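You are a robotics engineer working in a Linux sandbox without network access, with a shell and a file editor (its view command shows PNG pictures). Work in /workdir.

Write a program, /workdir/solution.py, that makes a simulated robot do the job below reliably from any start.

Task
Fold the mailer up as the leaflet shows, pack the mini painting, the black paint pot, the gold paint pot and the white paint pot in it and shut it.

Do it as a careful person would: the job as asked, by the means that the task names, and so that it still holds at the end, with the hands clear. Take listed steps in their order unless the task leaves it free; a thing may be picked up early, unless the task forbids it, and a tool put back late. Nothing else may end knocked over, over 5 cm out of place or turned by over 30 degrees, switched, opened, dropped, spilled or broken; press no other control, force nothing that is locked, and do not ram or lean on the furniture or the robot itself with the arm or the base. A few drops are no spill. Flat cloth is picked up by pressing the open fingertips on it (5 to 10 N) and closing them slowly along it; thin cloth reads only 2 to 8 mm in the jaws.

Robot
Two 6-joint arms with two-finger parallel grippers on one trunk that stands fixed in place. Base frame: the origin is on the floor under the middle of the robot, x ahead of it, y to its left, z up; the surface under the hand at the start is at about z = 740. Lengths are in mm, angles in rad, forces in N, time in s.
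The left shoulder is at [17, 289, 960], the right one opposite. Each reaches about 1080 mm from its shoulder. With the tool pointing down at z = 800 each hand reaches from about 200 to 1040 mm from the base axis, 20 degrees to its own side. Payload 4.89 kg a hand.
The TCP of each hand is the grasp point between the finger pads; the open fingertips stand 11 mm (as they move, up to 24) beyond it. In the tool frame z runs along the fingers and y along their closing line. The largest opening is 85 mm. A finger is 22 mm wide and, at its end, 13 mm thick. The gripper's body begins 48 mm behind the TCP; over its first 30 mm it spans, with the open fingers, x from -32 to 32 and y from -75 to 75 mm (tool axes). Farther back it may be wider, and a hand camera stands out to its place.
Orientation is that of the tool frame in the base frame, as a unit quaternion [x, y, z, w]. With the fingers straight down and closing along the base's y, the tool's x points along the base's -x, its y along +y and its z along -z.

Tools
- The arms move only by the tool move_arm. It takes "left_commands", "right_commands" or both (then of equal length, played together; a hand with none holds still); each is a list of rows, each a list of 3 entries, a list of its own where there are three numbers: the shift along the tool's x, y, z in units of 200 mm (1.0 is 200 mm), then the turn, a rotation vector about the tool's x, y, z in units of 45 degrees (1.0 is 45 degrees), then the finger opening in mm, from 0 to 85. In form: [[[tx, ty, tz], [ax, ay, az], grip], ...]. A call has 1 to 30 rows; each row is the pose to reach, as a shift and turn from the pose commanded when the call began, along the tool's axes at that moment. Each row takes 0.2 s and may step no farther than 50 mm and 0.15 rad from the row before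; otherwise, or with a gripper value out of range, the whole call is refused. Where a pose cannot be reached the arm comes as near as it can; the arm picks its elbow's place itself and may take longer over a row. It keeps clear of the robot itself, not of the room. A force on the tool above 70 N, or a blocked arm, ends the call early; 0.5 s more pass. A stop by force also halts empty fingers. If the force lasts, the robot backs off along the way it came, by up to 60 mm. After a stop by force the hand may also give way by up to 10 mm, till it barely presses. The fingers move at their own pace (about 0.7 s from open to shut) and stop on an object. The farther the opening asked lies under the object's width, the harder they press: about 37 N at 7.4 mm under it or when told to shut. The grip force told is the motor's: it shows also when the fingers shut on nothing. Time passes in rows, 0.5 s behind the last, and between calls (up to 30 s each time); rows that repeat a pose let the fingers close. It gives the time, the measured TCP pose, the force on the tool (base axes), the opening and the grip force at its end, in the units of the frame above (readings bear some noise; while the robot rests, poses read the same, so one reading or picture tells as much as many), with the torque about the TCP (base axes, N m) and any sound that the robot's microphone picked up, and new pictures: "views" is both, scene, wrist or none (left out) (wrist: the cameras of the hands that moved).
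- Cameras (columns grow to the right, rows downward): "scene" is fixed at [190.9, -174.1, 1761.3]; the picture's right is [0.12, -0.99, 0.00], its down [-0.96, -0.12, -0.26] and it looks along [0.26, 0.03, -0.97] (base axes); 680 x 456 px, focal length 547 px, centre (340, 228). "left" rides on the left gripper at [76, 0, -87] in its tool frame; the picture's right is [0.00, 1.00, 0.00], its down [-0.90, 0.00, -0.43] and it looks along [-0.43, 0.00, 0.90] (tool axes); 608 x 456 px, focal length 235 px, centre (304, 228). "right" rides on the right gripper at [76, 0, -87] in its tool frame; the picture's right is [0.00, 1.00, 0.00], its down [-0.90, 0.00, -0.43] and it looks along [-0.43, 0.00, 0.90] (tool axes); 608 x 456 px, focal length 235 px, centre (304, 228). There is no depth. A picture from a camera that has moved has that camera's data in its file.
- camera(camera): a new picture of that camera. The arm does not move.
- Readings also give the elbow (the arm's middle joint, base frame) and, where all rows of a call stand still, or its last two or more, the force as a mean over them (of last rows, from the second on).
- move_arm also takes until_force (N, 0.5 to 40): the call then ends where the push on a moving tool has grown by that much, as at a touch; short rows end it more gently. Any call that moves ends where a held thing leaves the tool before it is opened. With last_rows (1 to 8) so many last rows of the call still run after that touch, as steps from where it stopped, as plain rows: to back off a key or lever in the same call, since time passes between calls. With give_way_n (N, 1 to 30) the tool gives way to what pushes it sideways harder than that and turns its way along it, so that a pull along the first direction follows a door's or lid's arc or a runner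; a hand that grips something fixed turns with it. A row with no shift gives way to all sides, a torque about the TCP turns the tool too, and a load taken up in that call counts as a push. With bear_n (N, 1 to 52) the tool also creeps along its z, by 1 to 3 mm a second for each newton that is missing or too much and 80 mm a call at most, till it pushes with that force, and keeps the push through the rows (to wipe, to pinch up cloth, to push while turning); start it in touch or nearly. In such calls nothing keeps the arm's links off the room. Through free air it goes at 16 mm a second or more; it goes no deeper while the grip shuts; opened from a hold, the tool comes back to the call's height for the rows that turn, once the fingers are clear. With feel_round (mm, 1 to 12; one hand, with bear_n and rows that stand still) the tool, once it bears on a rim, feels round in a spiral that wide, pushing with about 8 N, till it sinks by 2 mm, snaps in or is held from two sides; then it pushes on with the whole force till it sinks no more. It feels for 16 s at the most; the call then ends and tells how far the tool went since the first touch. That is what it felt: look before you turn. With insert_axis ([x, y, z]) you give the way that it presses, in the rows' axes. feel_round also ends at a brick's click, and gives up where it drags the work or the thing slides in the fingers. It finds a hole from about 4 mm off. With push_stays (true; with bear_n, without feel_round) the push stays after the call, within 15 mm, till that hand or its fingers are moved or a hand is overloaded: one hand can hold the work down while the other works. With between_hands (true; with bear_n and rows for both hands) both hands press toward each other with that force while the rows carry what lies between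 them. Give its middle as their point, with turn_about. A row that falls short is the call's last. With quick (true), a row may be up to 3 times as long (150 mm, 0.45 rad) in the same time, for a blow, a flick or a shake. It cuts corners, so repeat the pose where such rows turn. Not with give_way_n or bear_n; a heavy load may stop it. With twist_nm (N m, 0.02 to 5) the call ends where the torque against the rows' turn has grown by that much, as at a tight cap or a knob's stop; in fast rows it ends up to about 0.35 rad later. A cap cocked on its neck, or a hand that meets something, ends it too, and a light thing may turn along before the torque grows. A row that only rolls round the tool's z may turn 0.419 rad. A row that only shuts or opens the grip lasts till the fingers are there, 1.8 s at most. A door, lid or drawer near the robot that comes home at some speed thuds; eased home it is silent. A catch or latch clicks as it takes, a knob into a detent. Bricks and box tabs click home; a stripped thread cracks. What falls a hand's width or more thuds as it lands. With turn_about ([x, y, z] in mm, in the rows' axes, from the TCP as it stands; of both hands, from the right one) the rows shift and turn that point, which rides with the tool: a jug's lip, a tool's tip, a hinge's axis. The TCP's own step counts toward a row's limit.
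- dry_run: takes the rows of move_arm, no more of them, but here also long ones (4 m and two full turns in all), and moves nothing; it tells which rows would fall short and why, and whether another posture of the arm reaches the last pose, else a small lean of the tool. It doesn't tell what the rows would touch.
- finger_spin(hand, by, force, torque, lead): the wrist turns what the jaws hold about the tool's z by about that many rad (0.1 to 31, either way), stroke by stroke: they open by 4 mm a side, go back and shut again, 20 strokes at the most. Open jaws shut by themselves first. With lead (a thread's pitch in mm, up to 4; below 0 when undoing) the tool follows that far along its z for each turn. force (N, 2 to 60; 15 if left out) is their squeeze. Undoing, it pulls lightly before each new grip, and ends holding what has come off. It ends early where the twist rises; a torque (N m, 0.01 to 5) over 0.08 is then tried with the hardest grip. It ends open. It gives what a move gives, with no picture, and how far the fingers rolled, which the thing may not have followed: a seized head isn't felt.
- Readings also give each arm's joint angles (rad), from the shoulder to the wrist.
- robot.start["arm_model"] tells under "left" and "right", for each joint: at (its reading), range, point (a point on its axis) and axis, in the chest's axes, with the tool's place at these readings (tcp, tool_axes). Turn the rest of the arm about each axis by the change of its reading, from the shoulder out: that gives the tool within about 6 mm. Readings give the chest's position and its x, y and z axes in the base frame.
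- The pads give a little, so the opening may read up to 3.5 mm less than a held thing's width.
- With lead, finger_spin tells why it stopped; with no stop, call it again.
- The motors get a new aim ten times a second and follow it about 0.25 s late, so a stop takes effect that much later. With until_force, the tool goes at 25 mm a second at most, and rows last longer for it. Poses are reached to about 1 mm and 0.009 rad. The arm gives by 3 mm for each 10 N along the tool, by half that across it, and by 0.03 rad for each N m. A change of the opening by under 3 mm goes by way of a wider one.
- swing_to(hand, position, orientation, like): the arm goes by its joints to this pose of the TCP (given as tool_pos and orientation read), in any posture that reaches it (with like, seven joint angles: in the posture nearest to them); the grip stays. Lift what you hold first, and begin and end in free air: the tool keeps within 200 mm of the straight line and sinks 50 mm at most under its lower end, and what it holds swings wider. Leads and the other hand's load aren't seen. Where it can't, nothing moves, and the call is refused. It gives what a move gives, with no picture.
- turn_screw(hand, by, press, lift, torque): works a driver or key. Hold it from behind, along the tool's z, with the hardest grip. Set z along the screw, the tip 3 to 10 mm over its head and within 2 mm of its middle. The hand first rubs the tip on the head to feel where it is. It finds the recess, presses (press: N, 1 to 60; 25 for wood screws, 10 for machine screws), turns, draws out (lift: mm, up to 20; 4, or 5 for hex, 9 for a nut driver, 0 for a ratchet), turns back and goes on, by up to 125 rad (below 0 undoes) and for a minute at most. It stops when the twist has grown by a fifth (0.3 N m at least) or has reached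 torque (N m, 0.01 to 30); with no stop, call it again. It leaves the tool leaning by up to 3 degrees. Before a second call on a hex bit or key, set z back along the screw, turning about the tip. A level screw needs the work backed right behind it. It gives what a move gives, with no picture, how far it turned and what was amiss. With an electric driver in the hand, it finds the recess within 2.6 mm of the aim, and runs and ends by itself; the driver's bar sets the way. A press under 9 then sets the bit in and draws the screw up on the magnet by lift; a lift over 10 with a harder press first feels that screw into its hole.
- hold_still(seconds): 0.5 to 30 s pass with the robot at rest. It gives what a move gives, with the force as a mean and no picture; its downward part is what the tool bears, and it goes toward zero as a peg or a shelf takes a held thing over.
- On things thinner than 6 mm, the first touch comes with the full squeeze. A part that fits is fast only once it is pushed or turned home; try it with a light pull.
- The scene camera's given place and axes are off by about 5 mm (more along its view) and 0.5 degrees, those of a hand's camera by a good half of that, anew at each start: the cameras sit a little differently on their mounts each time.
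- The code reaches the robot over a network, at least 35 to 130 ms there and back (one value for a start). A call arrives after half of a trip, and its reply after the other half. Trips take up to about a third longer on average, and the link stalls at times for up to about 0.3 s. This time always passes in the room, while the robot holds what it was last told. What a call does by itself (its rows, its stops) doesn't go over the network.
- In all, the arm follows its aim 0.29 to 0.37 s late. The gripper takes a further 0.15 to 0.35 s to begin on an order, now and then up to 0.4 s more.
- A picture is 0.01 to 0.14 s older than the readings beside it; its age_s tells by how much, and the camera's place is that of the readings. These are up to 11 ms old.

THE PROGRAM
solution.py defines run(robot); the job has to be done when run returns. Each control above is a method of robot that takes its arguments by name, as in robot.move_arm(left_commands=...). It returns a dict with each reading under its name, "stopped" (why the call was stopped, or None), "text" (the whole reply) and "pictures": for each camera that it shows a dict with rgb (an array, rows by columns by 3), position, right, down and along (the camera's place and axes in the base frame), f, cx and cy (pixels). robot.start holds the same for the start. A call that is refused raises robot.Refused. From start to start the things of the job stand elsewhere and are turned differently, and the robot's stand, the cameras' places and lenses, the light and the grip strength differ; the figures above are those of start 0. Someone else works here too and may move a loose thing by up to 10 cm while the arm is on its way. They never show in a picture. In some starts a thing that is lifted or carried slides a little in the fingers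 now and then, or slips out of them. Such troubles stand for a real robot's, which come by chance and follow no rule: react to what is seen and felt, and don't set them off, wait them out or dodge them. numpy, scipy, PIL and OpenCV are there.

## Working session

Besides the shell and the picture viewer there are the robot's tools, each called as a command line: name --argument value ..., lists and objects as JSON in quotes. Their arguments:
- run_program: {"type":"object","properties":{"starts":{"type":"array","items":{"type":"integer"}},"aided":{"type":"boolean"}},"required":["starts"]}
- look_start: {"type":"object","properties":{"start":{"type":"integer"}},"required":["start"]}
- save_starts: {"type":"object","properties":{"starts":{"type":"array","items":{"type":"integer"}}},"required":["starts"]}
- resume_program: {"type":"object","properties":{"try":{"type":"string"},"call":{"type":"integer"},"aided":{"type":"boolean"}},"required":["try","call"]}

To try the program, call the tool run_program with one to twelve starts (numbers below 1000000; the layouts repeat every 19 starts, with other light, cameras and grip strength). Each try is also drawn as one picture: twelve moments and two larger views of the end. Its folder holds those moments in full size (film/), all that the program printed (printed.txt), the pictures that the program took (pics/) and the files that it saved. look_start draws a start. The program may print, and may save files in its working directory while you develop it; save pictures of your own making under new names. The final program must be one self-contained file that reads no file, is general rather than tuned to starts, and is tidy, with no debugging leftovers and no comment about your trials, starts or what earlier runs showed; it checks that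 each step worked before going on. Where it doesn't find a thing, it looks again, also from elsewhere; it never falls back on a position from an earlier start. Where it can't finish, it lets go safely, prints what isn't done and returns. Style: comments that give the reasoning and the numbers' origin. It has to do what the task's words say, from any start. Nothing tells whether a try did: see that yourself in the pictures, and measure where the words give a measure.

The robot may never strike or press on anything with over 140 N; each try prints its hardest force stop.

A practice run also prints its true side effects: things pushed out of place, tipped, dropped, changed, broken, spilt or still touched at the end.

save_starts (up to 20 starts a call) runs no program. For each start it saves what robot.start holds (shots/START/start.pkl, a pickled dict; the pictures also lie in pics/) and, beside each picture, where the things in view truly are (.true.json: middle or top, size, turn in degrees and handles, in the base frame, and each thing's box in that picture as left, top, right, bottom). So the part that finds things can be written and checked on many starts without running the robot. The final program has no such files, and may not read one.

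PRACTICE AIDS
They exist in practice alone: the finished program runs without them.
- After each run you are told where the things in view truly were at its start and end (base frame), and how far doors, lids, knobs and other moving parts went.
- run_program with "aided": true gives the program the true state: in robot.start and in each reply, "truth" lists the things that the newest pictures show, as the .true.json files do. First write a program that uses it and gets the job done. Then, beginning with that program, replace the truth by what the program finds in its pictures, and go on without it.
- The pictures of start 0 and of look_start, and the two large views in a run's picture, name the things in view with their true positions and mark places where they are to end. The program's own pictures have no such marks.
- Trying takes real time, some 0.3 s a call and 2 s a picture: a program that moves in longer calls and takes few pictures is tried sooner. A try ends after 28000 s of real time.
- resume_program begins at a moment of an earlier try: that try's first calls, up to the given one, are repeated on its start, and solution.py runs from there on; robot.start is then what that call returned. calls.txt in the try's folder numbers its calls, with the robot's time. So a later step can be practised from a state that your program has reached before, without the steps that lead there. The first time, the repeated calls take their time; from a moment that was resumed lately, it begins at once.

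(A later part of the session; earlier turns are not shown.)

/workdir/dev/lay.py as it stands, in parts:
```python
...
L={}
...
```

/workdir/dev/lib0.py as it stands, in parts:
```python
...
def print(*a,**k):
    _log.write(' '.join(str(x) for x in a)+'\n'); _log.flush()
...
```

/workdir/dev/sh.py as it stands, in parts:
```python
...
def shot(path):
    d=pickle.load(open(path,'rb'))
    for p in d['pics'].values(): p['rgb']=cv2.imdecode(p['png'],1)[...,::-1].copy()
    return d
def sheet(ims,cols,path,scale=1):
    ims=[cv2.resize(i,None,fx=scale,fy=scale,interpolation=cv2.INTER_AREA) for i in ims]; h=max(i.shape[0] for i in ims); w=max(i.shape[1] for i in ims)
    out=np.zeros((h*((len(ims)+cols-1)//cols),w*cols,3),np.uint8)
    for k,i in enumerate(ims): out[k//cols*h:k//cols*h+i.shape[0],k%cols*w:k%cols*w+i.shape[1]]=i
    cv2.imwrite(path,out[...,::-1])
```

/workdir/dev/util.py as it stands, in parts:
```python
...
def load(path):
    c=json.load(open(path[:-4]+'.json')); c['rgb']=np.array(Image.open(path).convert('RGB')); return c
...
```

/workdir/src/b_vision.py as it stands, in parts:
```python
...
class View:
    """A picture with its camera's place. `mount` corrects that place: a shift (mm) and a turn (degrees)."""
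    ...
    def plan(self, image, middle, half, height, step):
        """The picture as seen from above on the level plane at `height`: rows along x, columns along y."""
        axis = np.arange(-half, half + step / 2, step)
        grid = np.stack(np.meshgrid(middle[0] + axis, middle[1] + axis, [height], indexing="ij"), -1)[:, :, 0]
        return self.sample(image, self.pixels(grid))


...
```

```bash
cd /workdir; cat src/e_pack.py src/f_shut.py; cat dev/s1.py dev/dbg.py dev/vt.py; cat mk.sh last.sh
```

```text
TOP = 58.0
BOARD = 6.0


class Good:
    def __init__(self, name, width, height, depth, lean, down, end):
        self.name, self.width, self.height, self.depth, self.lean = name, width, height, depth, lean
        self.down, self.end = down, end
        self.frame = None

    def held(self, x, y, z, camera=-90.0, grip=0.0):
        """The hand's pose with the middle of the thing's foot at x, y, z."""
        return tips_at([x, y, z + self.height - self.depth], aim(camera, self.lean), grip, gap=self.width)


class Packing(Folding):
    def __init__(self, robot):
        super().__init__(robot)
        self.goods = [Good("mini painting", 70, 17, 10, 22, (-8, 14), (-8, 22)),
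                      Good("black paint pot", 40, 23, 12, 22, (29, 19), (30, 26)),
                      Good("gold paint pot", 40, 23, 12, 3, (-28, -26), (-29, -21)),
                      Good("white paint pot", 40, 23, 12, 3, (29, -24), (29, -19))]

    def grasp_heading(self, good):
        if good.width > 45:
            return 180 + wrap(good.frame.yaw - 180, 180)
        others = np.array([other.frame.origin for other in self.goods if other is not good])

        def room(camera):
            fingers = good.frame.origin + np.outer([40, -40], heading(camera + 90))
            return min(60.0, np.linalg.norm(others[:, None] - fingers, axis=2).min()) - abs(camera - 180) / 20
        return max(range(120, 241, 15), key=room)

    def pick(self, good):
        arms = self.arms
        arms.go("right", *arms.over("right", tips_at(good.frame.origin + [-20, 0, 170], aim(180), 85), self.table + 110), rest=1)
        self.sight(good)
        for _ in range(2):
            grasp = Frame(good.frame.origin, 0).place(good.held(0, 0, 0, self.grasp_heading(good), min(85, good.width + 18)))
            arms.go("right", grasp.raised(55), rest=1)
            if self.sight(good) < 8:
                break
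        grasp = Frame(good.frame.origin, 0).place(good.held(0, 0, 0, self.grasp_heading(good), min(85, good.width + 18)))
        arms.go("right", grasp.raised(22), rest=1)
        if arms.go("right", grasp, step=5, until_force=8, rest=1):
            return False
        arms.grip("right", 0)
        return abs(arms.gap("right") - good.width) < 4

    def holds(self, good):
        return abs(self.arms.gap("right") - good.width) < 4

    def put_in(self, good):
        arms, (x, y) = self.arms, good.down
        way = [self.pose_of("right").raised(32), good.held(190, -10, 40), good.held(170, -10, 72), good.held(x, min(y, 0), 72)]
        if self.go("right", *way, step=25, rest=1, carrying=True) or not self.holds(good):
            return False
        self.sight(good)
        if self.go("right", good.held(x, y, 35), step=12, carrying=True):
            return False
        self.go("right", good.held(x, y, CARD + 1), step=5, until_force=8, rest=1, carrying=True)
        self.go("right", good.held(*good.end, CARD + 0.5), step=5, rest=1, carrying=True)
        arms.grip("right", good.width + 4)
        self.go("right", self.pose_of("right").raised(28), step=12)
        return True

    def nudge(self, start, end, y):
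        def at(x, z):
            return tips_at([x, y, z], aim(-90, 22))
        self.go("right", at(start, 42), rest=2)
        self.go("right", at(start, 12), at(end, 12), step=10, rest=1)
        self.go("right", at(end + 6, 14), at(end + 6, 45))

    def pack(self, good):
        if not (self.pick(good) and self.put_in(good)):
            self.arms.grip("right", good.width + 10)
            self.go("right", self.pose_of("right").raised(40), step=20)
            return False
        if good.width > 45:
            self.nudge(42, 9, 22)
        self.go("right", tips_at([10, -25, 85], aim(-90, 10), 85), tips_at([10, -45, 130], aim(-90, 0), 85), rest=1)
        self.sight(good)
        self.go("right", tips_at([200, -45, 130], aim(-90, 0), 85))
        return np.all(np.abs(self.box.local(good.frame.origin)[:2]) < (70, 45))

    def pack_all(self):
        touch = tips_at([-SIDE_X - MID, -20, TOP + MID], aim(180, 38), 50, spot=(-3.0, 0.0))
        self.arrive(110, left=touch.shifted([-15, 0, 15]))
        self.go("left", touch.raised(8))
        self.press("left", touch, 18, (3, 0))
        self.see()
        for good in self.goods:
            repeat(f"the {good.name} is not in the mailer", self.pack, good)
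        self.go("left", touch.shifted([-10, 0, 20]))
        self.look("left", "right")


LID_LEN = FLAP_Y - LID_Y
SINK = 3.5
HINGE_Z = MID + LID_Y - WALL_Y


def on_lid(angle, s, lean, gap):
    """The rear finger's edge on the lid's outside, s from the flap's crease."""
    def way(deg):
        return np.array([0.0, -sin(deg), cos(deg)])
    point = [-10.0, WALL_Y, HINGE_Z] + (LID_LEN - s) * way(angle) + (MID - SINK) * way(angle - 90)
    return tips_at(point, aim(180, lean, -90), gap, spot=(0.0, gap / 2))


def astride(angle, flap, s, gap=56.0):
    """The front finger's edge on the flap, s from its crease, and the rear finger's on the lid."""
    along, under = s * cos(flap) + MID * sin(flap), s * sin(flap) - MID * cos(flap) + MID - SINK
    slant = np.degrees(np.arcsin(under / gap))
    return on_lid(angle, gap * cos(slant) - along, angle + slant - 90, gap)


class Shutting(Packing):
    def fold_wing(self, side):
        hand, other = HAND_OF[side], HAND_OF[-side]

        def at(x, y, gap=46.0):
            """The front finger's inner edge at x, y from the wing's crease."""
            return tips_at([side * (WING_X + x), WALL_Y + y, 112], aim(mirror(side, 0), 50), gap, spot=(0.0, side * gap / 2))
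        grasp = tips_at([side * 10, -WALL_Y, 34], aim(mirror(-side, 0), 15), 26, gap=CARD)
        above = grasp.shifted(-40 * grasp.axes[:, 2])
        way_in = [above.shifted([-side * 190, -45, 20]), above.shifted([0, -25, 5]), above]
        self.arrive(110, **{other: way_in[0], hand: at(110, -40)})
        self.go(other, *way_in[1:], rest=1)
        self.go(other, grasp, step=20, rest=1)
        self.arms.grip(other, 0)
        self.go(hand, at(110, 40), at(36, 40), rest=1)
        self.go(hand, at(36, 18), at(38, 5), at(38, -8), at(34, -20), at(22, -27), at(10, -29), step=10)
        self.go(hand, at(-3, -33), at(-13, -31), step=8, rest=1)
        self.go(hand, at(-22, -24, 34), at(-28, -17, 22), step=6, rest=3)
        self.arms.wait(5)
        self.go(hand, at(-15, -31), at(0, -36), at(110, -40), step=25)
        self.arms.grip(other, 24)
        self.go(other, *way_in[::-1], step=30)
        self.folds.update({("wing", side): 89, "flap": 42})
        self.look("left", "right", unsure=[("wing", side)])
        return self.folds["wing", side] > 80

    def shut(self):
        touch = tips_at([SIDE_X + MID, -12, TOP + MID], aim(0, 25), 50, spot=(-3.0, 0.0))
        self.arrive(130, right=touch.shifted([60, 0, 20]))
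        self.go("right", touch.raised(15), rest=1)
        self.press("right", touch, 25, (-4, 0))
        self.bring(205, left=on_lid(-8, 17, -20, 85).shifted([0, 6, 0]))
        self.go("left", *[on_lid(a, 17, -20 - a / 10, 85) for a in range(-4, 53, 7)], step=12, rest=1)
        self.go("left", on_lid(52, 18, -24, 56), step=6, rest=2)
        for flap in (40, 55, 70, 85, 100, 110, 118):
            self.go("left", astride(52, flap, 38), step=6, rest=1)
        for angle, flap, s in ((58, 116, 36), (64, 113, 32), (70, 109, 26)):
            self.go("left", astride(angle, flap, s), step=5, rest=1)
        self.go("left", on_lid(72, 57, 3, 66), on_lid(74, 57, -5, 85), step=6, rest=2)
        self.go("left", on_lid(82, 57, -8, 85), on_lid(90, 57, -10, 85), step=4, rest=2)
        self.go("left", on_lid(70, 57, -10, 85).raised(10), on_lid(70, 40, 0, 0).raised(10), rest=2)
        self.go("left", on_lid(80, 25, 0, 0))
        self.go("left", self.pose_of("left").raised(-25), step=3, until_force=12)
        self.arms.wait(5)
        self.go("left", self.pose_of("left").raised(15), step=3)
        self.go("right", touch.raised(40))
        self.folds.update({"lid": 91, "back": 90, "flap": 89})
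        self.look("left", "right", unsure=["lid"])
        return self.folds["lid"] > 85

    def close(self):
        repeat("the right wing does not stay in", self.fold_wing, 1)
        repeat("the left wing does not stay in", self.fold_wing, -1)
        repeat("the lid does not stay shut", self.shut)
def _see(self,unsure=()):
    tag=caller()+'<'+sys._getframe(2).f_code.co_name
    T=record(self,tag,unsure=list(unsure))
    moved=0
    if 'mailer' in T:
        X=true_frame(T); moved=self.box.offset(X)[0]; self.box=X
    for k,v in KEY.items():
        if 'mailer '+k in T: self.folds[v]=T['mailer '+k]['now']
    log(f"  SEE {self.arms.robot.shots} {tag} moved {moved:.0f} {changed(self.arms.robot)}")
    return moved
def _first(self):
    self.folds=dict.fromkeys(KEY.values(),0.0)
    T=record(self,'survey'); self.box=true_frame(T)
    for g in self.goods: g.frame=Frame([*T[g.name]['centre'][:2],746],T[g.name]['yaw'])
    return {5:460,11:595}.get(START%19,330)
def _sight(self,good):
    T=record(self,'sight '+good.name+' '+caller(),cams=('right',)); moved=0
    if good.name in T:
        t=T[good.name]; X=Frame([*t['centre'][:2],t['foot_top_z'][0]],t['yaw']); moved=good.frame.offset(X)[0]; good.frame=X
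    log(f"  SIGHT {self.arms.robot.shots} {good.name} {good.name in T} moved {moved:.0f} {changed(self.arms.robot)}")
    return moved
Handling.see=_see; Handling.first_sight=_first; Handling.sight=_sight
def run(robot):
    spy=Spy(robot); job=spy.job=Shutting(spy)
    try:
        job.fold_tray(); job.pack_all(); job.close(); log('DONE')
    except Trouble as e: log('TROUBLE',e)
    except robot.Refused as e: log('REFUSED',e)


# ---- development helpers
import os, json, time, sys, pickle
np.set_printoptions(precision=1, suppress=True, linewidth=200)
_log=open('log.txt','w')
def log(*a,**k):
    _log.write(' '.join(str(x) for x in a)+'\n'); _log.flush()
SHORT={'front wall':'F','back wall':'B','lid':'Lid','tuck flap':'T','left front ear':'lfe','right front ear':'rfe','left back ear':'lbe','right back ear':'rbe','left outer wall':'lo','left wall top':'lt','left inner wall':'li','right outer wall':'ro','right wall top':'rt','right inner wall':'ri','left lid wing':'lw','right lid wing':'rw'}
KEY={'front wall':'front','back wall':'back','lid':'lid','tuck flap':'flap'}
for _s,_n in ((1,'right'),(-1,'left')):
    for _a,_b in (('front ear','front ear'),('back ear','back ear'),('outer wall','outer'),('wall top','top'),('inner wall','inner'),('lid wing','wing')): KEY[_n+' '+_a]=(_b,_s)
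START=int(os.getcwd().split('start')[-1]) if 'start' in os.getcwd() else -1
class Spy:
    def __init__(s,r):
        s.r=r; s.start=r.start; s.Refused=r.Refused; s.n=0; s.T={t['name']:t for t in r.start.get('truth',[])}; s.clock=r.start['clock']; s.job=None; s.last={}; s.shots=0
    def __getattr__(s,k):
        f=getattr(s.r,k)
        def g(*a,**kw):
            rep=f(*a,**kw); s.n+=1; s.clock=rep.get('clock',s.clock)
            if 'truth' in rep: s.T={t['name']:t for t in rep['truth']}
            if rep.get('stopped') and 'as was asked' not in rep['stopped']: log('   STOP',s.n,rep['stopped'][:120])
            for l in rep.get('text','').splitlines():
                if 'sound' in l or 'heard' in l or 'click' in l: log('   SOUND',s.n,l)
            return rep
        return g
def true_frame(T):
    m=T['mailer']; yaws=[m['yaw']]
    for k,d in (('front wall',180),('back wall',0),('left outer wall',90),('right outer wall',-90),('lid',0),('tuck flap',0)):
        if 'mailer '+k in T:
            a=T['mailer '+k]['axis']; yaws.append(m['yaw']+wrap(np.degrees(np.arctan2(a[1],a[0]))-d-m['yaw'])); break
    return Frame([m['centre'][0],m['centre'][1],740.],np.mean(yaws))
def changed(spy):
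    """true angles and place that changed since they were last logged"""
    T=spy.T; now={v:T['mailer '+k]['now'] for k,v in SHORT.items() if 'mailer '+k in T}; out=[]
        if abs(v-spy.last.get(k,0))>1.6: out.append(f"{k}={v:.0f}"); spy.last[k]=v
    for n,t in T.items():
        if n=='mailer' or 'paint' in n:
            p=np.array([*t['centre'],t['yaw'],t['tilt']])
            if np.abs(p-spy.last.get(n,1e3)).max()>1.1:
                spy.last[n]=p; q=p[:3] if n=='mailer' or spy.job.box is None else spy.job.box.local(p[:3])
                out.append(f"{n[:4]}@{q.round().astype(int)}{t['yaw']:.0f}t{t['tilt']}")
    return ' '.join(out)
def caller():
    f=sys._getframe(2)
    while f.f_code.co_name in ('go','move','bring','grip','_move','<dictcomp>','<genexpr>','<listcomp>','see','_see'): f=f.f_back
    return f"{f.f_code.co_name}:{f.f_lineno}"
_arms_move=Arms.move
def _move(self,ways,*a,**k):
    try: return _arms_move(self,ways,*a,**k)
    finally:
        spy=self.robot; X=spy.job.box or Frame([0,0,740],0); s=f"{spy.clock:.0f}s #{spy.n} {caller()} {changed(spy)}"
        for h in HANDS:
            F=X.axes.T@self.force(h); p=self.measured(h)
            if h in ways: s+=f" | {h[0]}{X.local(p.tip).round().astype(int)} g{self.gap(h):.1f}"+(f" F{F.round().astype(int)}" if np.abs(F).max()>1.6 else '')
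        log(s)
Arms.move=_move
def record(job,tag,cams=('left','right','scene'),**more):
    spy=job.arms.robot; T={}; pics={}
    for c in cams:
        p=dict(spy.camera(camera=c)['pictures'][c]); T.update(spy.T); p['png']=cv2.imencode('.png',p.pop('rgb')[...,::-1])[1]; pics[c]=p
    spy.T=T; spy.shots+=1
    pickle.dump(dict(tag=tag,pics=pics,truth=T,folds=dict(job.folds),box=job.box and (job.box.origin,job.box.yaw),
                     hands={h:(job.arms.measured(h).at,job.arms.measured(h).axes,job.arms.gap(h)) for h in HANDS},**more),open(f'shot{spy.shots:03d}.pkl','wb'))
    return T
"""offline vision tests"""
import sys,time; sys.path.insert(0,'/workdir/dev')
from sh import *
for f in sorted(glob.glob('/workdir/src/*.py')): exec(compile(open(f).read(),f,'exec'))
np.set_printoptions(precision=1, suppress=True, linewidth=200)
_d=open('/workdir/dev/dbg.py').read(); exec(_d[_d.index('SHORT='):_d.index('START=')]); exec(_d[_d.index('def true_frame'):_d.index('def changed')])
NAME={v:SHORT[k] for k,v in KEY.items()}
def views_of(d,mounts,cams=('left','right')): return [View(c,d['pics'][c],mounts.get(c,np.zeros(6))) for c in cams if c in d['pics']]
def true_state(d):
    T=d['truth']; X=true_frame(T) if 'mailer' in T else Frame(*d['box']); f=dict(d['folds'])
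    for k,v in KEY.items():
        if 'mailer '+k in T: f[v]=T['mailer '+k]['now']
    return np.r_[X.origin[:2],X.yaw,[f.get(c,0) for c in CREASES]]
def believed(d): return np.r_[d['box'][0][:2],d['box'][1],[d['folds'].get(c,0) for c in CREASES]]
def draw(view,state,zoom=3,pad=15,size=None):
    shows,faces,normals,px,off,cl=view.edges(state,1.5)
    p=px[shows] if shows.any() else np.array([[300,200]]); lo=np.maximum(p.min(0)-pad,0).astype(int); hi=np.minimum(p.max(0)+pad,view.level.shape[::-1]).astype(int)
    if size: zoom=size/max(hi-lo)
    im=cv2.resize(view.rgb[lo[1]:hi[1],lo[0]:hi[0]].astype(np.uint8),None,fx=zoom,fy=zoom,interpolation=cv2.INTER_CUBIC)
    for q,c in zip(px[shows],cl[shows]): cv2.circle(im,tuple(np.rint(((q-lo+0.5)*zoom-0.5)*16).astype(int)),20,(0,255,0) if c>0.5 else (255,0,0),-1,cv2.LINE_AA,4)
    return im
def diff(s,t,lim=4):
    e=s-t; return f"d{e[:3]} "+' '.join(f"{NAME[c]}:{s[3+i]:.0f}/{t[3+i]:.0f}" for i,c in enumerate(CREASES) if abs(e[3+i])>lim)
#!/bin/bash
cd /workdir; cat src/*.py dev/dbg.py dev/$1.py > solution.py; python3 -m py_compile solution.py; date +%T
#!/bin/bash
d=$(ls -d /workdir/runs/* | tail -1); echo $d $(date +%T); cut -c1-220 $d/log.txt | tail -${1:-60}
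```

```bash
cd /workdir; cat /tmp/t.py; cat dev/sh.py; cat dev/lay.py; ls runs | tail -12; ls runs/040_start53 | head -70 | tr '\n' ' '; python3 - <<'E'
import pickle,glob
for f in sorted(glob.glob('/workdir/runs/040_start53/shot*.pkl')):
    d=pickle.load(open(f,'rb')); print(f[-7:-4],d['tag'],d.get('unsure',''),end=' ; ')
E
```

```text
exec(open('/workdir/dev/vt.py').read())
print(len(MODEL.owner))
R='/workdir/runs/040_start53/shot%03d.pkl'
mounts={h:np.zeros(6) for h in HANDS}
V=sum([views_of(shot(R%n),mounts) for n in (7,8,9)],[]); t=true_state(shot(R%7))
sl=np.r_[50,50,20,np.full(16,0.3)]
t0=time.time(); s=refine(V,t,sl,mounts=mounts,reaches=(7,5,4,3,2,2,2)); print(time.time()-t0,diff(s,t)); np.set_printoptions(precision=2); print(mounts,[np.round(agreement([v],s)) for v in V])
for v in V:
    sh,*_,off,cl=v.edges(s,2); m=sh&(cl>.5); print(off[m].mean().round(2),off[m].std().round(2),end='; ')
print()
ims=[]
for n in list(range(2,29))+list(range(45,51)):
    d=shot(R%n); V=views_of(d,mounts); t=true_state(d); t0=time.time()
    s=refine(V,t+np.r_[3,-3,1,np.zeros(16)],np.r_[50,50,20,np.where(np.abs(t[3:])>5,4,1.5)]); a=agreement(V,s)
    print(n,d['tag'][-14:],diff(s,t),f"{a[0]:.0f} {a[1]/a[0]:.2f} {time.time()-t0:.1f}s")
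    if n in (7,11,15,18,22,26,45,49,50): ims.append(draw(V[n in (11,18,45)],s,size=560))
sheet(ims,3,'/workdir/tmp/a.png')
import pickle,glob,cv2,numpy as np,sys
def shot(path):
    d=pickle.load(open(path,'rb'))
    for p in d['pics'].values(): p['rgb']=cv2.imdecode(p['png'],1)[...,::-1].copy()
    return d
def sheet(ims,cols,path,scale=1):
    ims=[cv2.resize(i,None,fx=scale,fy=scale,interpolation=cv2.INTER_AREA) for i in ims]; h=max(i.shape[0] for i in ims); w=max(i.shape[1] for i in ims)
    out=np.zeros((h*((len(ims)+cols-1)//cols),w*cols,3),np.uint8)
    for k,i in enumerate(ims): out[k//cols*h:k//cols*h+i.shape[0],k%cols*w:k%cols*w+i.shape[1]]=i
    cv2.imwrite(path,out[...,::-1])
import json,glob,numpy as np
L={}
for s in range(19):
    T={}
    for f in glob.glob(f'/workdir/shots/{s}/pics/*.true.json'):
        d=json.load(open(f)); d=d if isinstance(d,list) else d.get('things',d.get('truth'))
        for t in d: T[t['name']]=t
    L[s]=T
def corners(t):
    c=t.get('centre'); a=np.radians(t['yaw']); sx,sy=t['size'][:2]
    R=np.array([[np.cos(a),-np.sin(a)],[np.sin(a),np.cos(a)]])
    return np.array([c[:2]+R@np.array([i*sx/2,j*sy/2]) for i,j in((1,1),(1,-1),(-1,-1),(-1,1))])
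if __name__=='__main__':
  for s,T in L.items():
    m=T.get('mailer'); o=f"{s:2d} m {m['centre'][:2] if m else None} {m['yaw'] if m else None}"
    for k in ('small goods board','mailer leaflet'):
        if k in T:
            C=corners(T[k]); i=np.argsort(-C[:,1])[:2]; o+=f" | {k[-7:]} {C[i].round().astype(int).tolist()}"
        else: o+=' | -'
    print(o)
036_start32
037_start32
038_start32
039_start32
040_start38
040_start42
040_start43
040_start44
040_start46
040_start49
040_start53
040_start54
calls.txt film film.png log.txt pics printed.txt shot001.pkl shot002.pkl shot003.pkl shot004.pkl shot005.pkl shot006.pkl shot007.pkl shot008.pkl shot009.pkl shot010.pkl shot011.pkl shot012.pkl shot013.pkl shot014.pkl shot015.pkl shot016.pkl shot017.pkl shot018.pkl shot019.pkl shot020.pkl shot021.pkl shot022.pkl shot023.pkl shot024.pkl shot025.pkl shot026.pkl shot027.pkl shot028.pkl shot029.pkl shot030.pkl shot031.pkl shot032.pkl shot033.pkl shot034.pkl shot035.pkl shot036.pkl shot037.pkl shot038.pkl shot039.pkl shot040.pkl shot041.pkl shot042.pkl shot043.pkl shot044.pkl shot045.pkl shot046.pkl shot047.pkl shot048.pkl shot049.pkl shot050.pkl shot051.pkl shot052.pkl solution.py 001 survey  ; 002 arrive:281<drag [] ; 003 look:275<lay_out [] ; 004 arrive:281<drag [] ; 005 look:275<lay_out [] ; 006 arrive:281<drag [] ; 007 look:275<lay_out [] ; 008 calibrate:399<fold_tray [] ; 009 calibrate:399<fold_tray [] ; 010 arrive:281<raise_front [] ; 011 look:275<raise_front ['front'] ; 012 arrive:281<raise_flap [] ; 013 look:275<raise_flap ['flap'] ; 014 arrive:281<raise_back [] ; 015 look:275<raise_back ['back'] ; 016 arrive:281<take_front [] ; 017 look:275<fold_tray [] ; 018 look:275<tuck_ears [('back ear', 1), ('front ear', 1)] ; 019 arrive:281<take_front [] ; 020 look:275<fold_tray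 [] ; 021 look:275<tuck_ears [('back ear', -1), ('front ear', -1)] ; 022 look:275<lift_side [('outer', -1)] ; 023 look:275<fold_tray [] ; 024 look:275<lift_side [('outer', 1)] ; 025 arrive:281<seat_tabs [] ; 026 look:275<seat_tabs [] ; 027 arrive:281<pack_all [] ; 028 pack_all:664<run [] ; 029 sight mini painting pick:610  ; 030 sight mini painting pick:614  ; 031 sight mini painting put_in:631  ; 032 sight mini painting pack:655  ; 033 sight black paint pot pick:610  ; 034 sight black paint pot pick:614  ; 035 sight black paint pot put_in:631  ; 036 sight black paint pot pack:655  ; 037 sight gold paint pot pick:610  ; 038 sight gold paint pot pick:614  ; 039 sight gold paint pot put_in:631  ; 040 sight gold paint pot pack:655  ; 041 sight white paint pot pick:610  ; 042 sight white paint pot pick:614  ; 043 sight white paint pot put_in:631  ; 044 sight white paint pot pack:655  ; 045 look:275<pack_all [] ; 046 arrive:281<fold_wing [] ; 047 look:275<fold_wing [('wing', 1)] ; 048 arrive:281<fold_wing [] ; 049 look:275<fold_wing [('wing', -1)] ; 050 arrive:281<shut [] ; 051 look:275<shut ['lid'] ; 052 arrive:281<shut [] ; 
```

```bash
cd /workdir; cat > /tmp/u.py <<'E'
exec(open('/workdir/dev/vt.py').read())
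ims=[]
for s in (38,42,49):
    d=shot(f'/workdir/runs/040_start{s}/shot001.pkl')
    ims+= [d['pics'][c]['rgb'] for c in ('left','right','scene')]
sheet(ims,3,'/workdir/tmp/a.png',0.95)
E
python3 /tmp/u.py; python3 dev/lay.py
```

```text
 0 m [518.0, 117.0] -112.0 | s board [[572, -101], [364, -257]] | -
 1 m [579.0, 161.0] -60.0 | - | leaflet [[801, -64], [609, -84]]
 2 m [474.0, 134.0] -70.0 | s board [[678, -97], [427, -164]] | -
 3 m [463.0, 204.0] -80.0 | - | -
 4 m [423.0, 306.0] -108.0 | s board [[458, -53], [651, -104]] | leaflet [[699, 163], [892, 157]]
 5 m [538.0, 280.0] -94.0 | s board [[640, -40], [484, -166]] | -
 6 m [423.0, 220.0] -60.0 | - | leaflet [[827, 142], [635, 122]]
 7 m [456.0, 247.0] -58.0 | s board [[486, -35], [658, -138]] | leaflet [[691, 116], [884, 110]]
 8 m [447.0, 303.0] -114.0 | s board [[426, 57], [676, -15]] | leaflet [[892, 105], [698, 105]]
 9 m [458.0, 198.0] -91.0 | s board [[513, -23], [374, -167]] | leaflet [[916, 115], [723, 102]]
10 m [461.0, 171.0] -112.0 | s board [[445, -83], [704, -110]] | leaflet [[916, 19], [724, 9]]
11 m [813.0, 201.0] -30.0 | s board [[787, -1], [965, -92]] | -
12 m [484.0, 292.0] -100.0 | - | -
13 m [538.0, 237.0] -95.0 | - | -
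14 m [460.0, 235.0] -98.0 | s board [[573, -32], [330, -125]] | leaflet [[863, 118], [670, 112]]
15 m [552.0, 179.0] 6.0 | s board [[672, -4], [414, -36]] | leaflet [[938, 77], [744, 77]]
16 m [602.0, 218.0] -67.0 | s board [[708, -131], [448, -149]] | -
17 m [470.0, 204.0] -58.0 | - | -
18 m [437.0, 237.0] -59.0 | s board [[428, -51], [668, -153]] | leaflet [[689, 38], [882, 34]]
```

View /workdir/tmp/a.png

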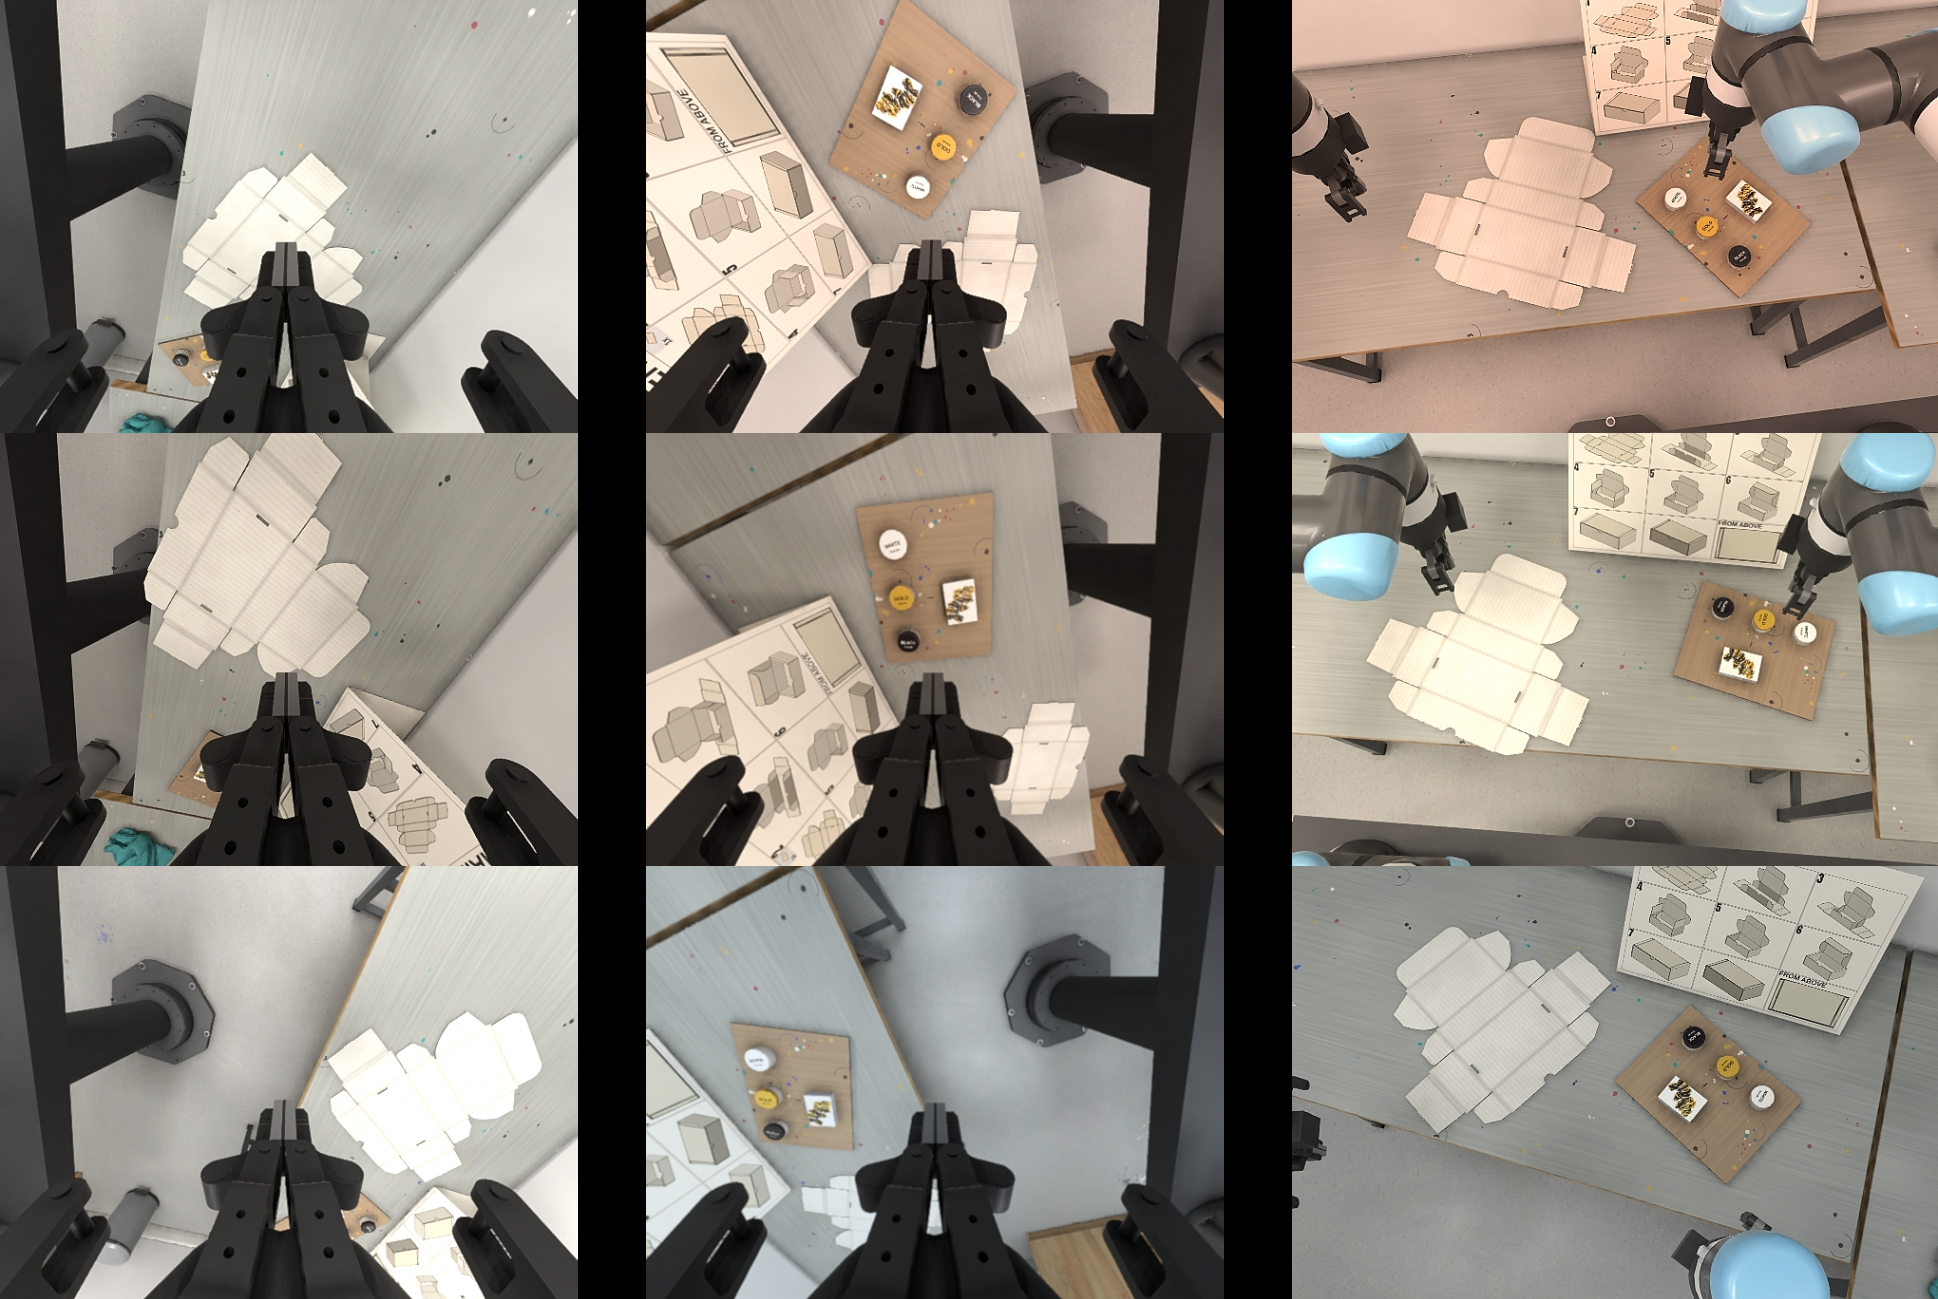

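```bash
cd /workdir; cat > /tmp/u.py <<'E'
exec(open('/workdir/dev/vt.py').read())
ims=[]
for n in (29,30,31,32,34,35,36,42,44):
    d=shot(f'/workdir/runs/040_start53/shot{n:03d}.pkl')
    ims+= [d['pics']['right']['rgb']]
sheet(ims,3,'/workdir/tmp/a.png',0.95)
E
python3 /tmp/u.py
```

```text
(no output)
```

View /workdir/tmp/a.png

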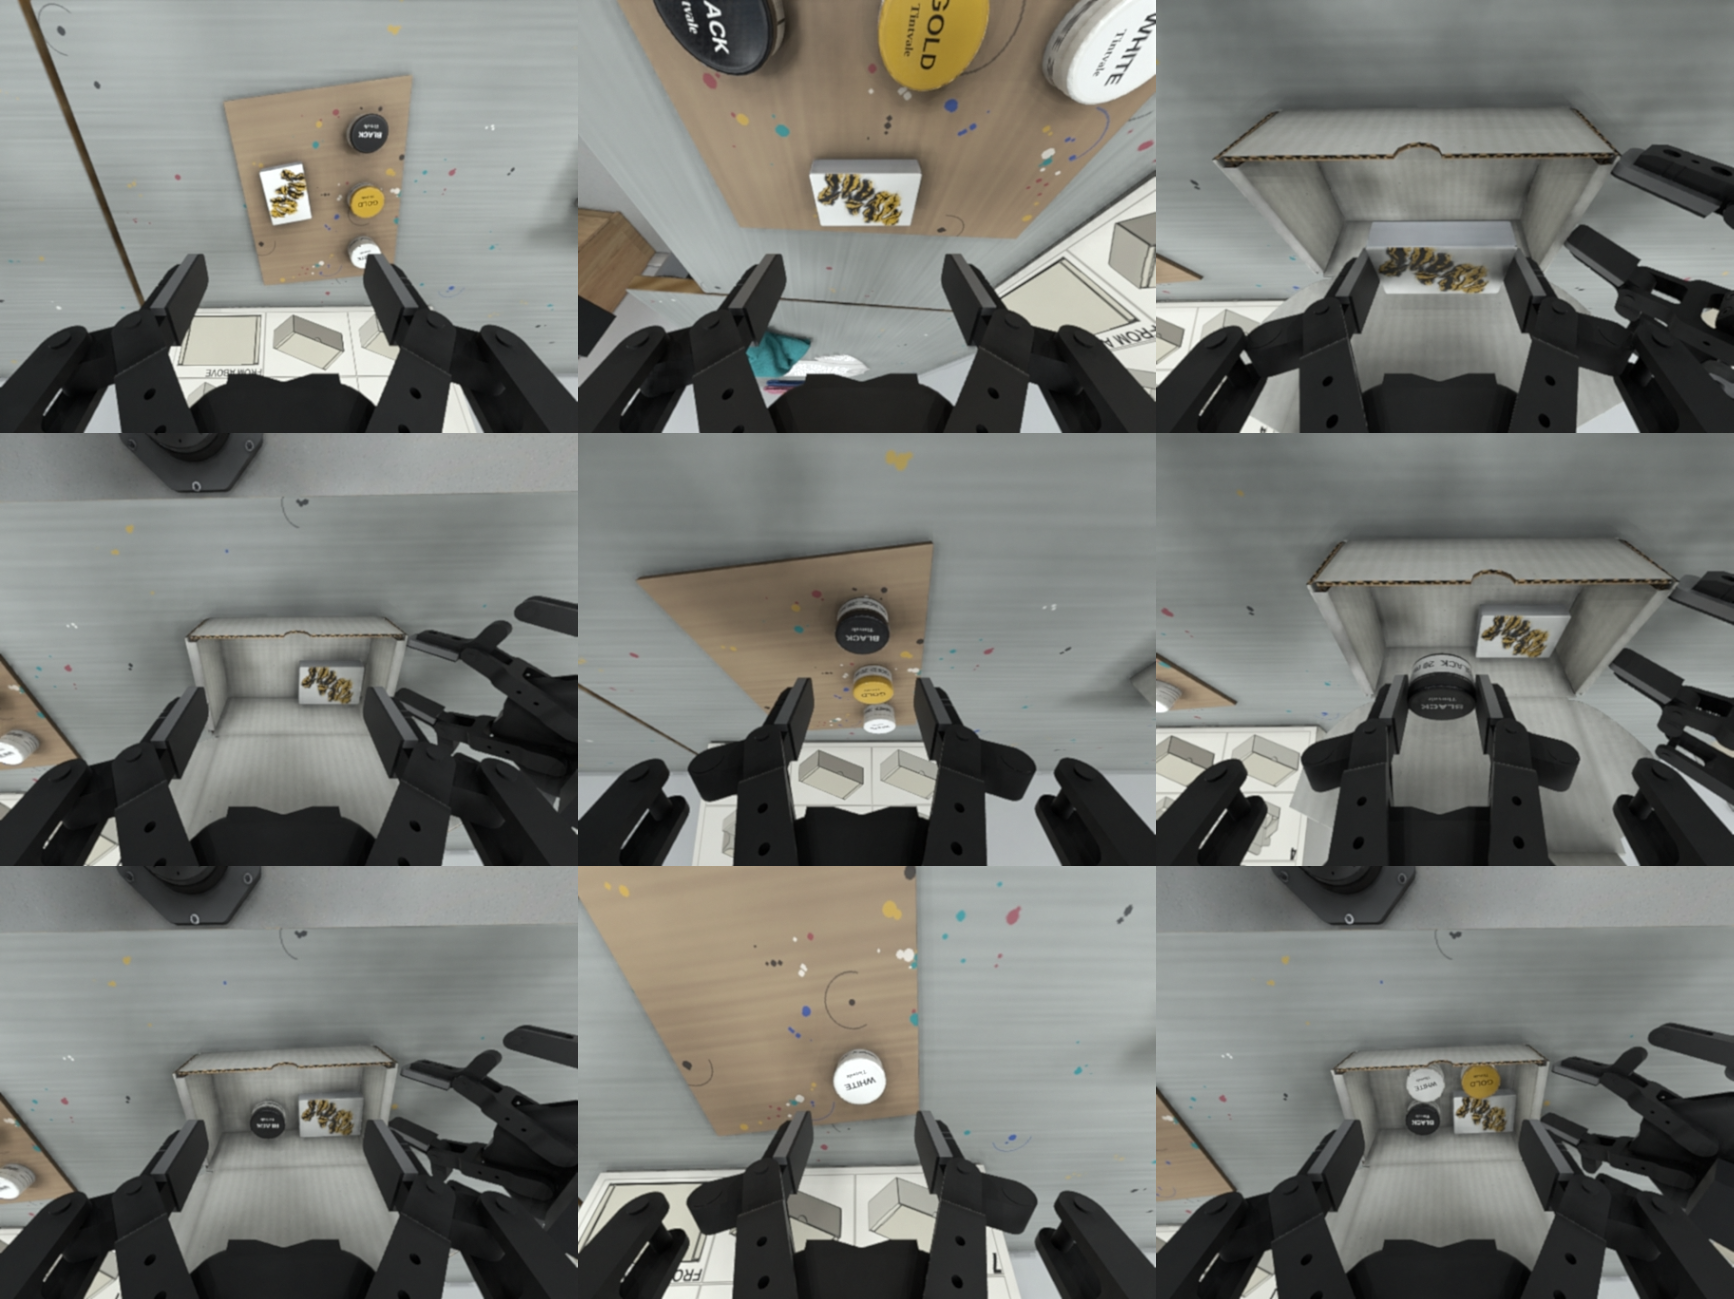

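```bash
cd /workdir; cat > /tmp/u.py <<'E'
exec(open('/workdir/dev/vt.py').read())
import lay,collections
print(collections.Counter(n for T in lay.L.values() for n in T if not n.startswith('mailer ') or 'leaf' in n))
ims=[]
for s in (38,42,43,44,46,49,53,54):
    d=shot(f'/workdir/runs/040_start{s}/shot001.pkl')
    for c in ('left','right','scene'):
        v=View(c,d['pics'][c],np.zeros(6)); im=v.plan(v.rgb,(600,100),500,740,4.0).astype(np.uint8)[::-1,::-1]
        ims.append(im)
    print(s,d['pics']['scene']['position'])
sheet(ims,6,'/workdir/tmp/a.png',1)
E
python3 /tmp/u.py
```

```text
Counter({'mailer': 19, 'mini painting': 19, 'black paint pot': 19, 'gold paint pot': 19, 'white paint pot': 19, 'small goods board': 13, 'mailer leaflet': 10})
38 [ 155.3  -13.9 1759.3]
42 [ 164.8   24.6 1782.4]
43 [ 291.8   68.7 1798.6]
44 [ 311.4 -763.2 1162.4]
46 [ 211.5  159.9 1803.8]
49 [ 511.5  -95.8 1746.2]
53 [ 278.    96.7 1807.2]
54 [ 222.8  -97.5 1757.8]
```

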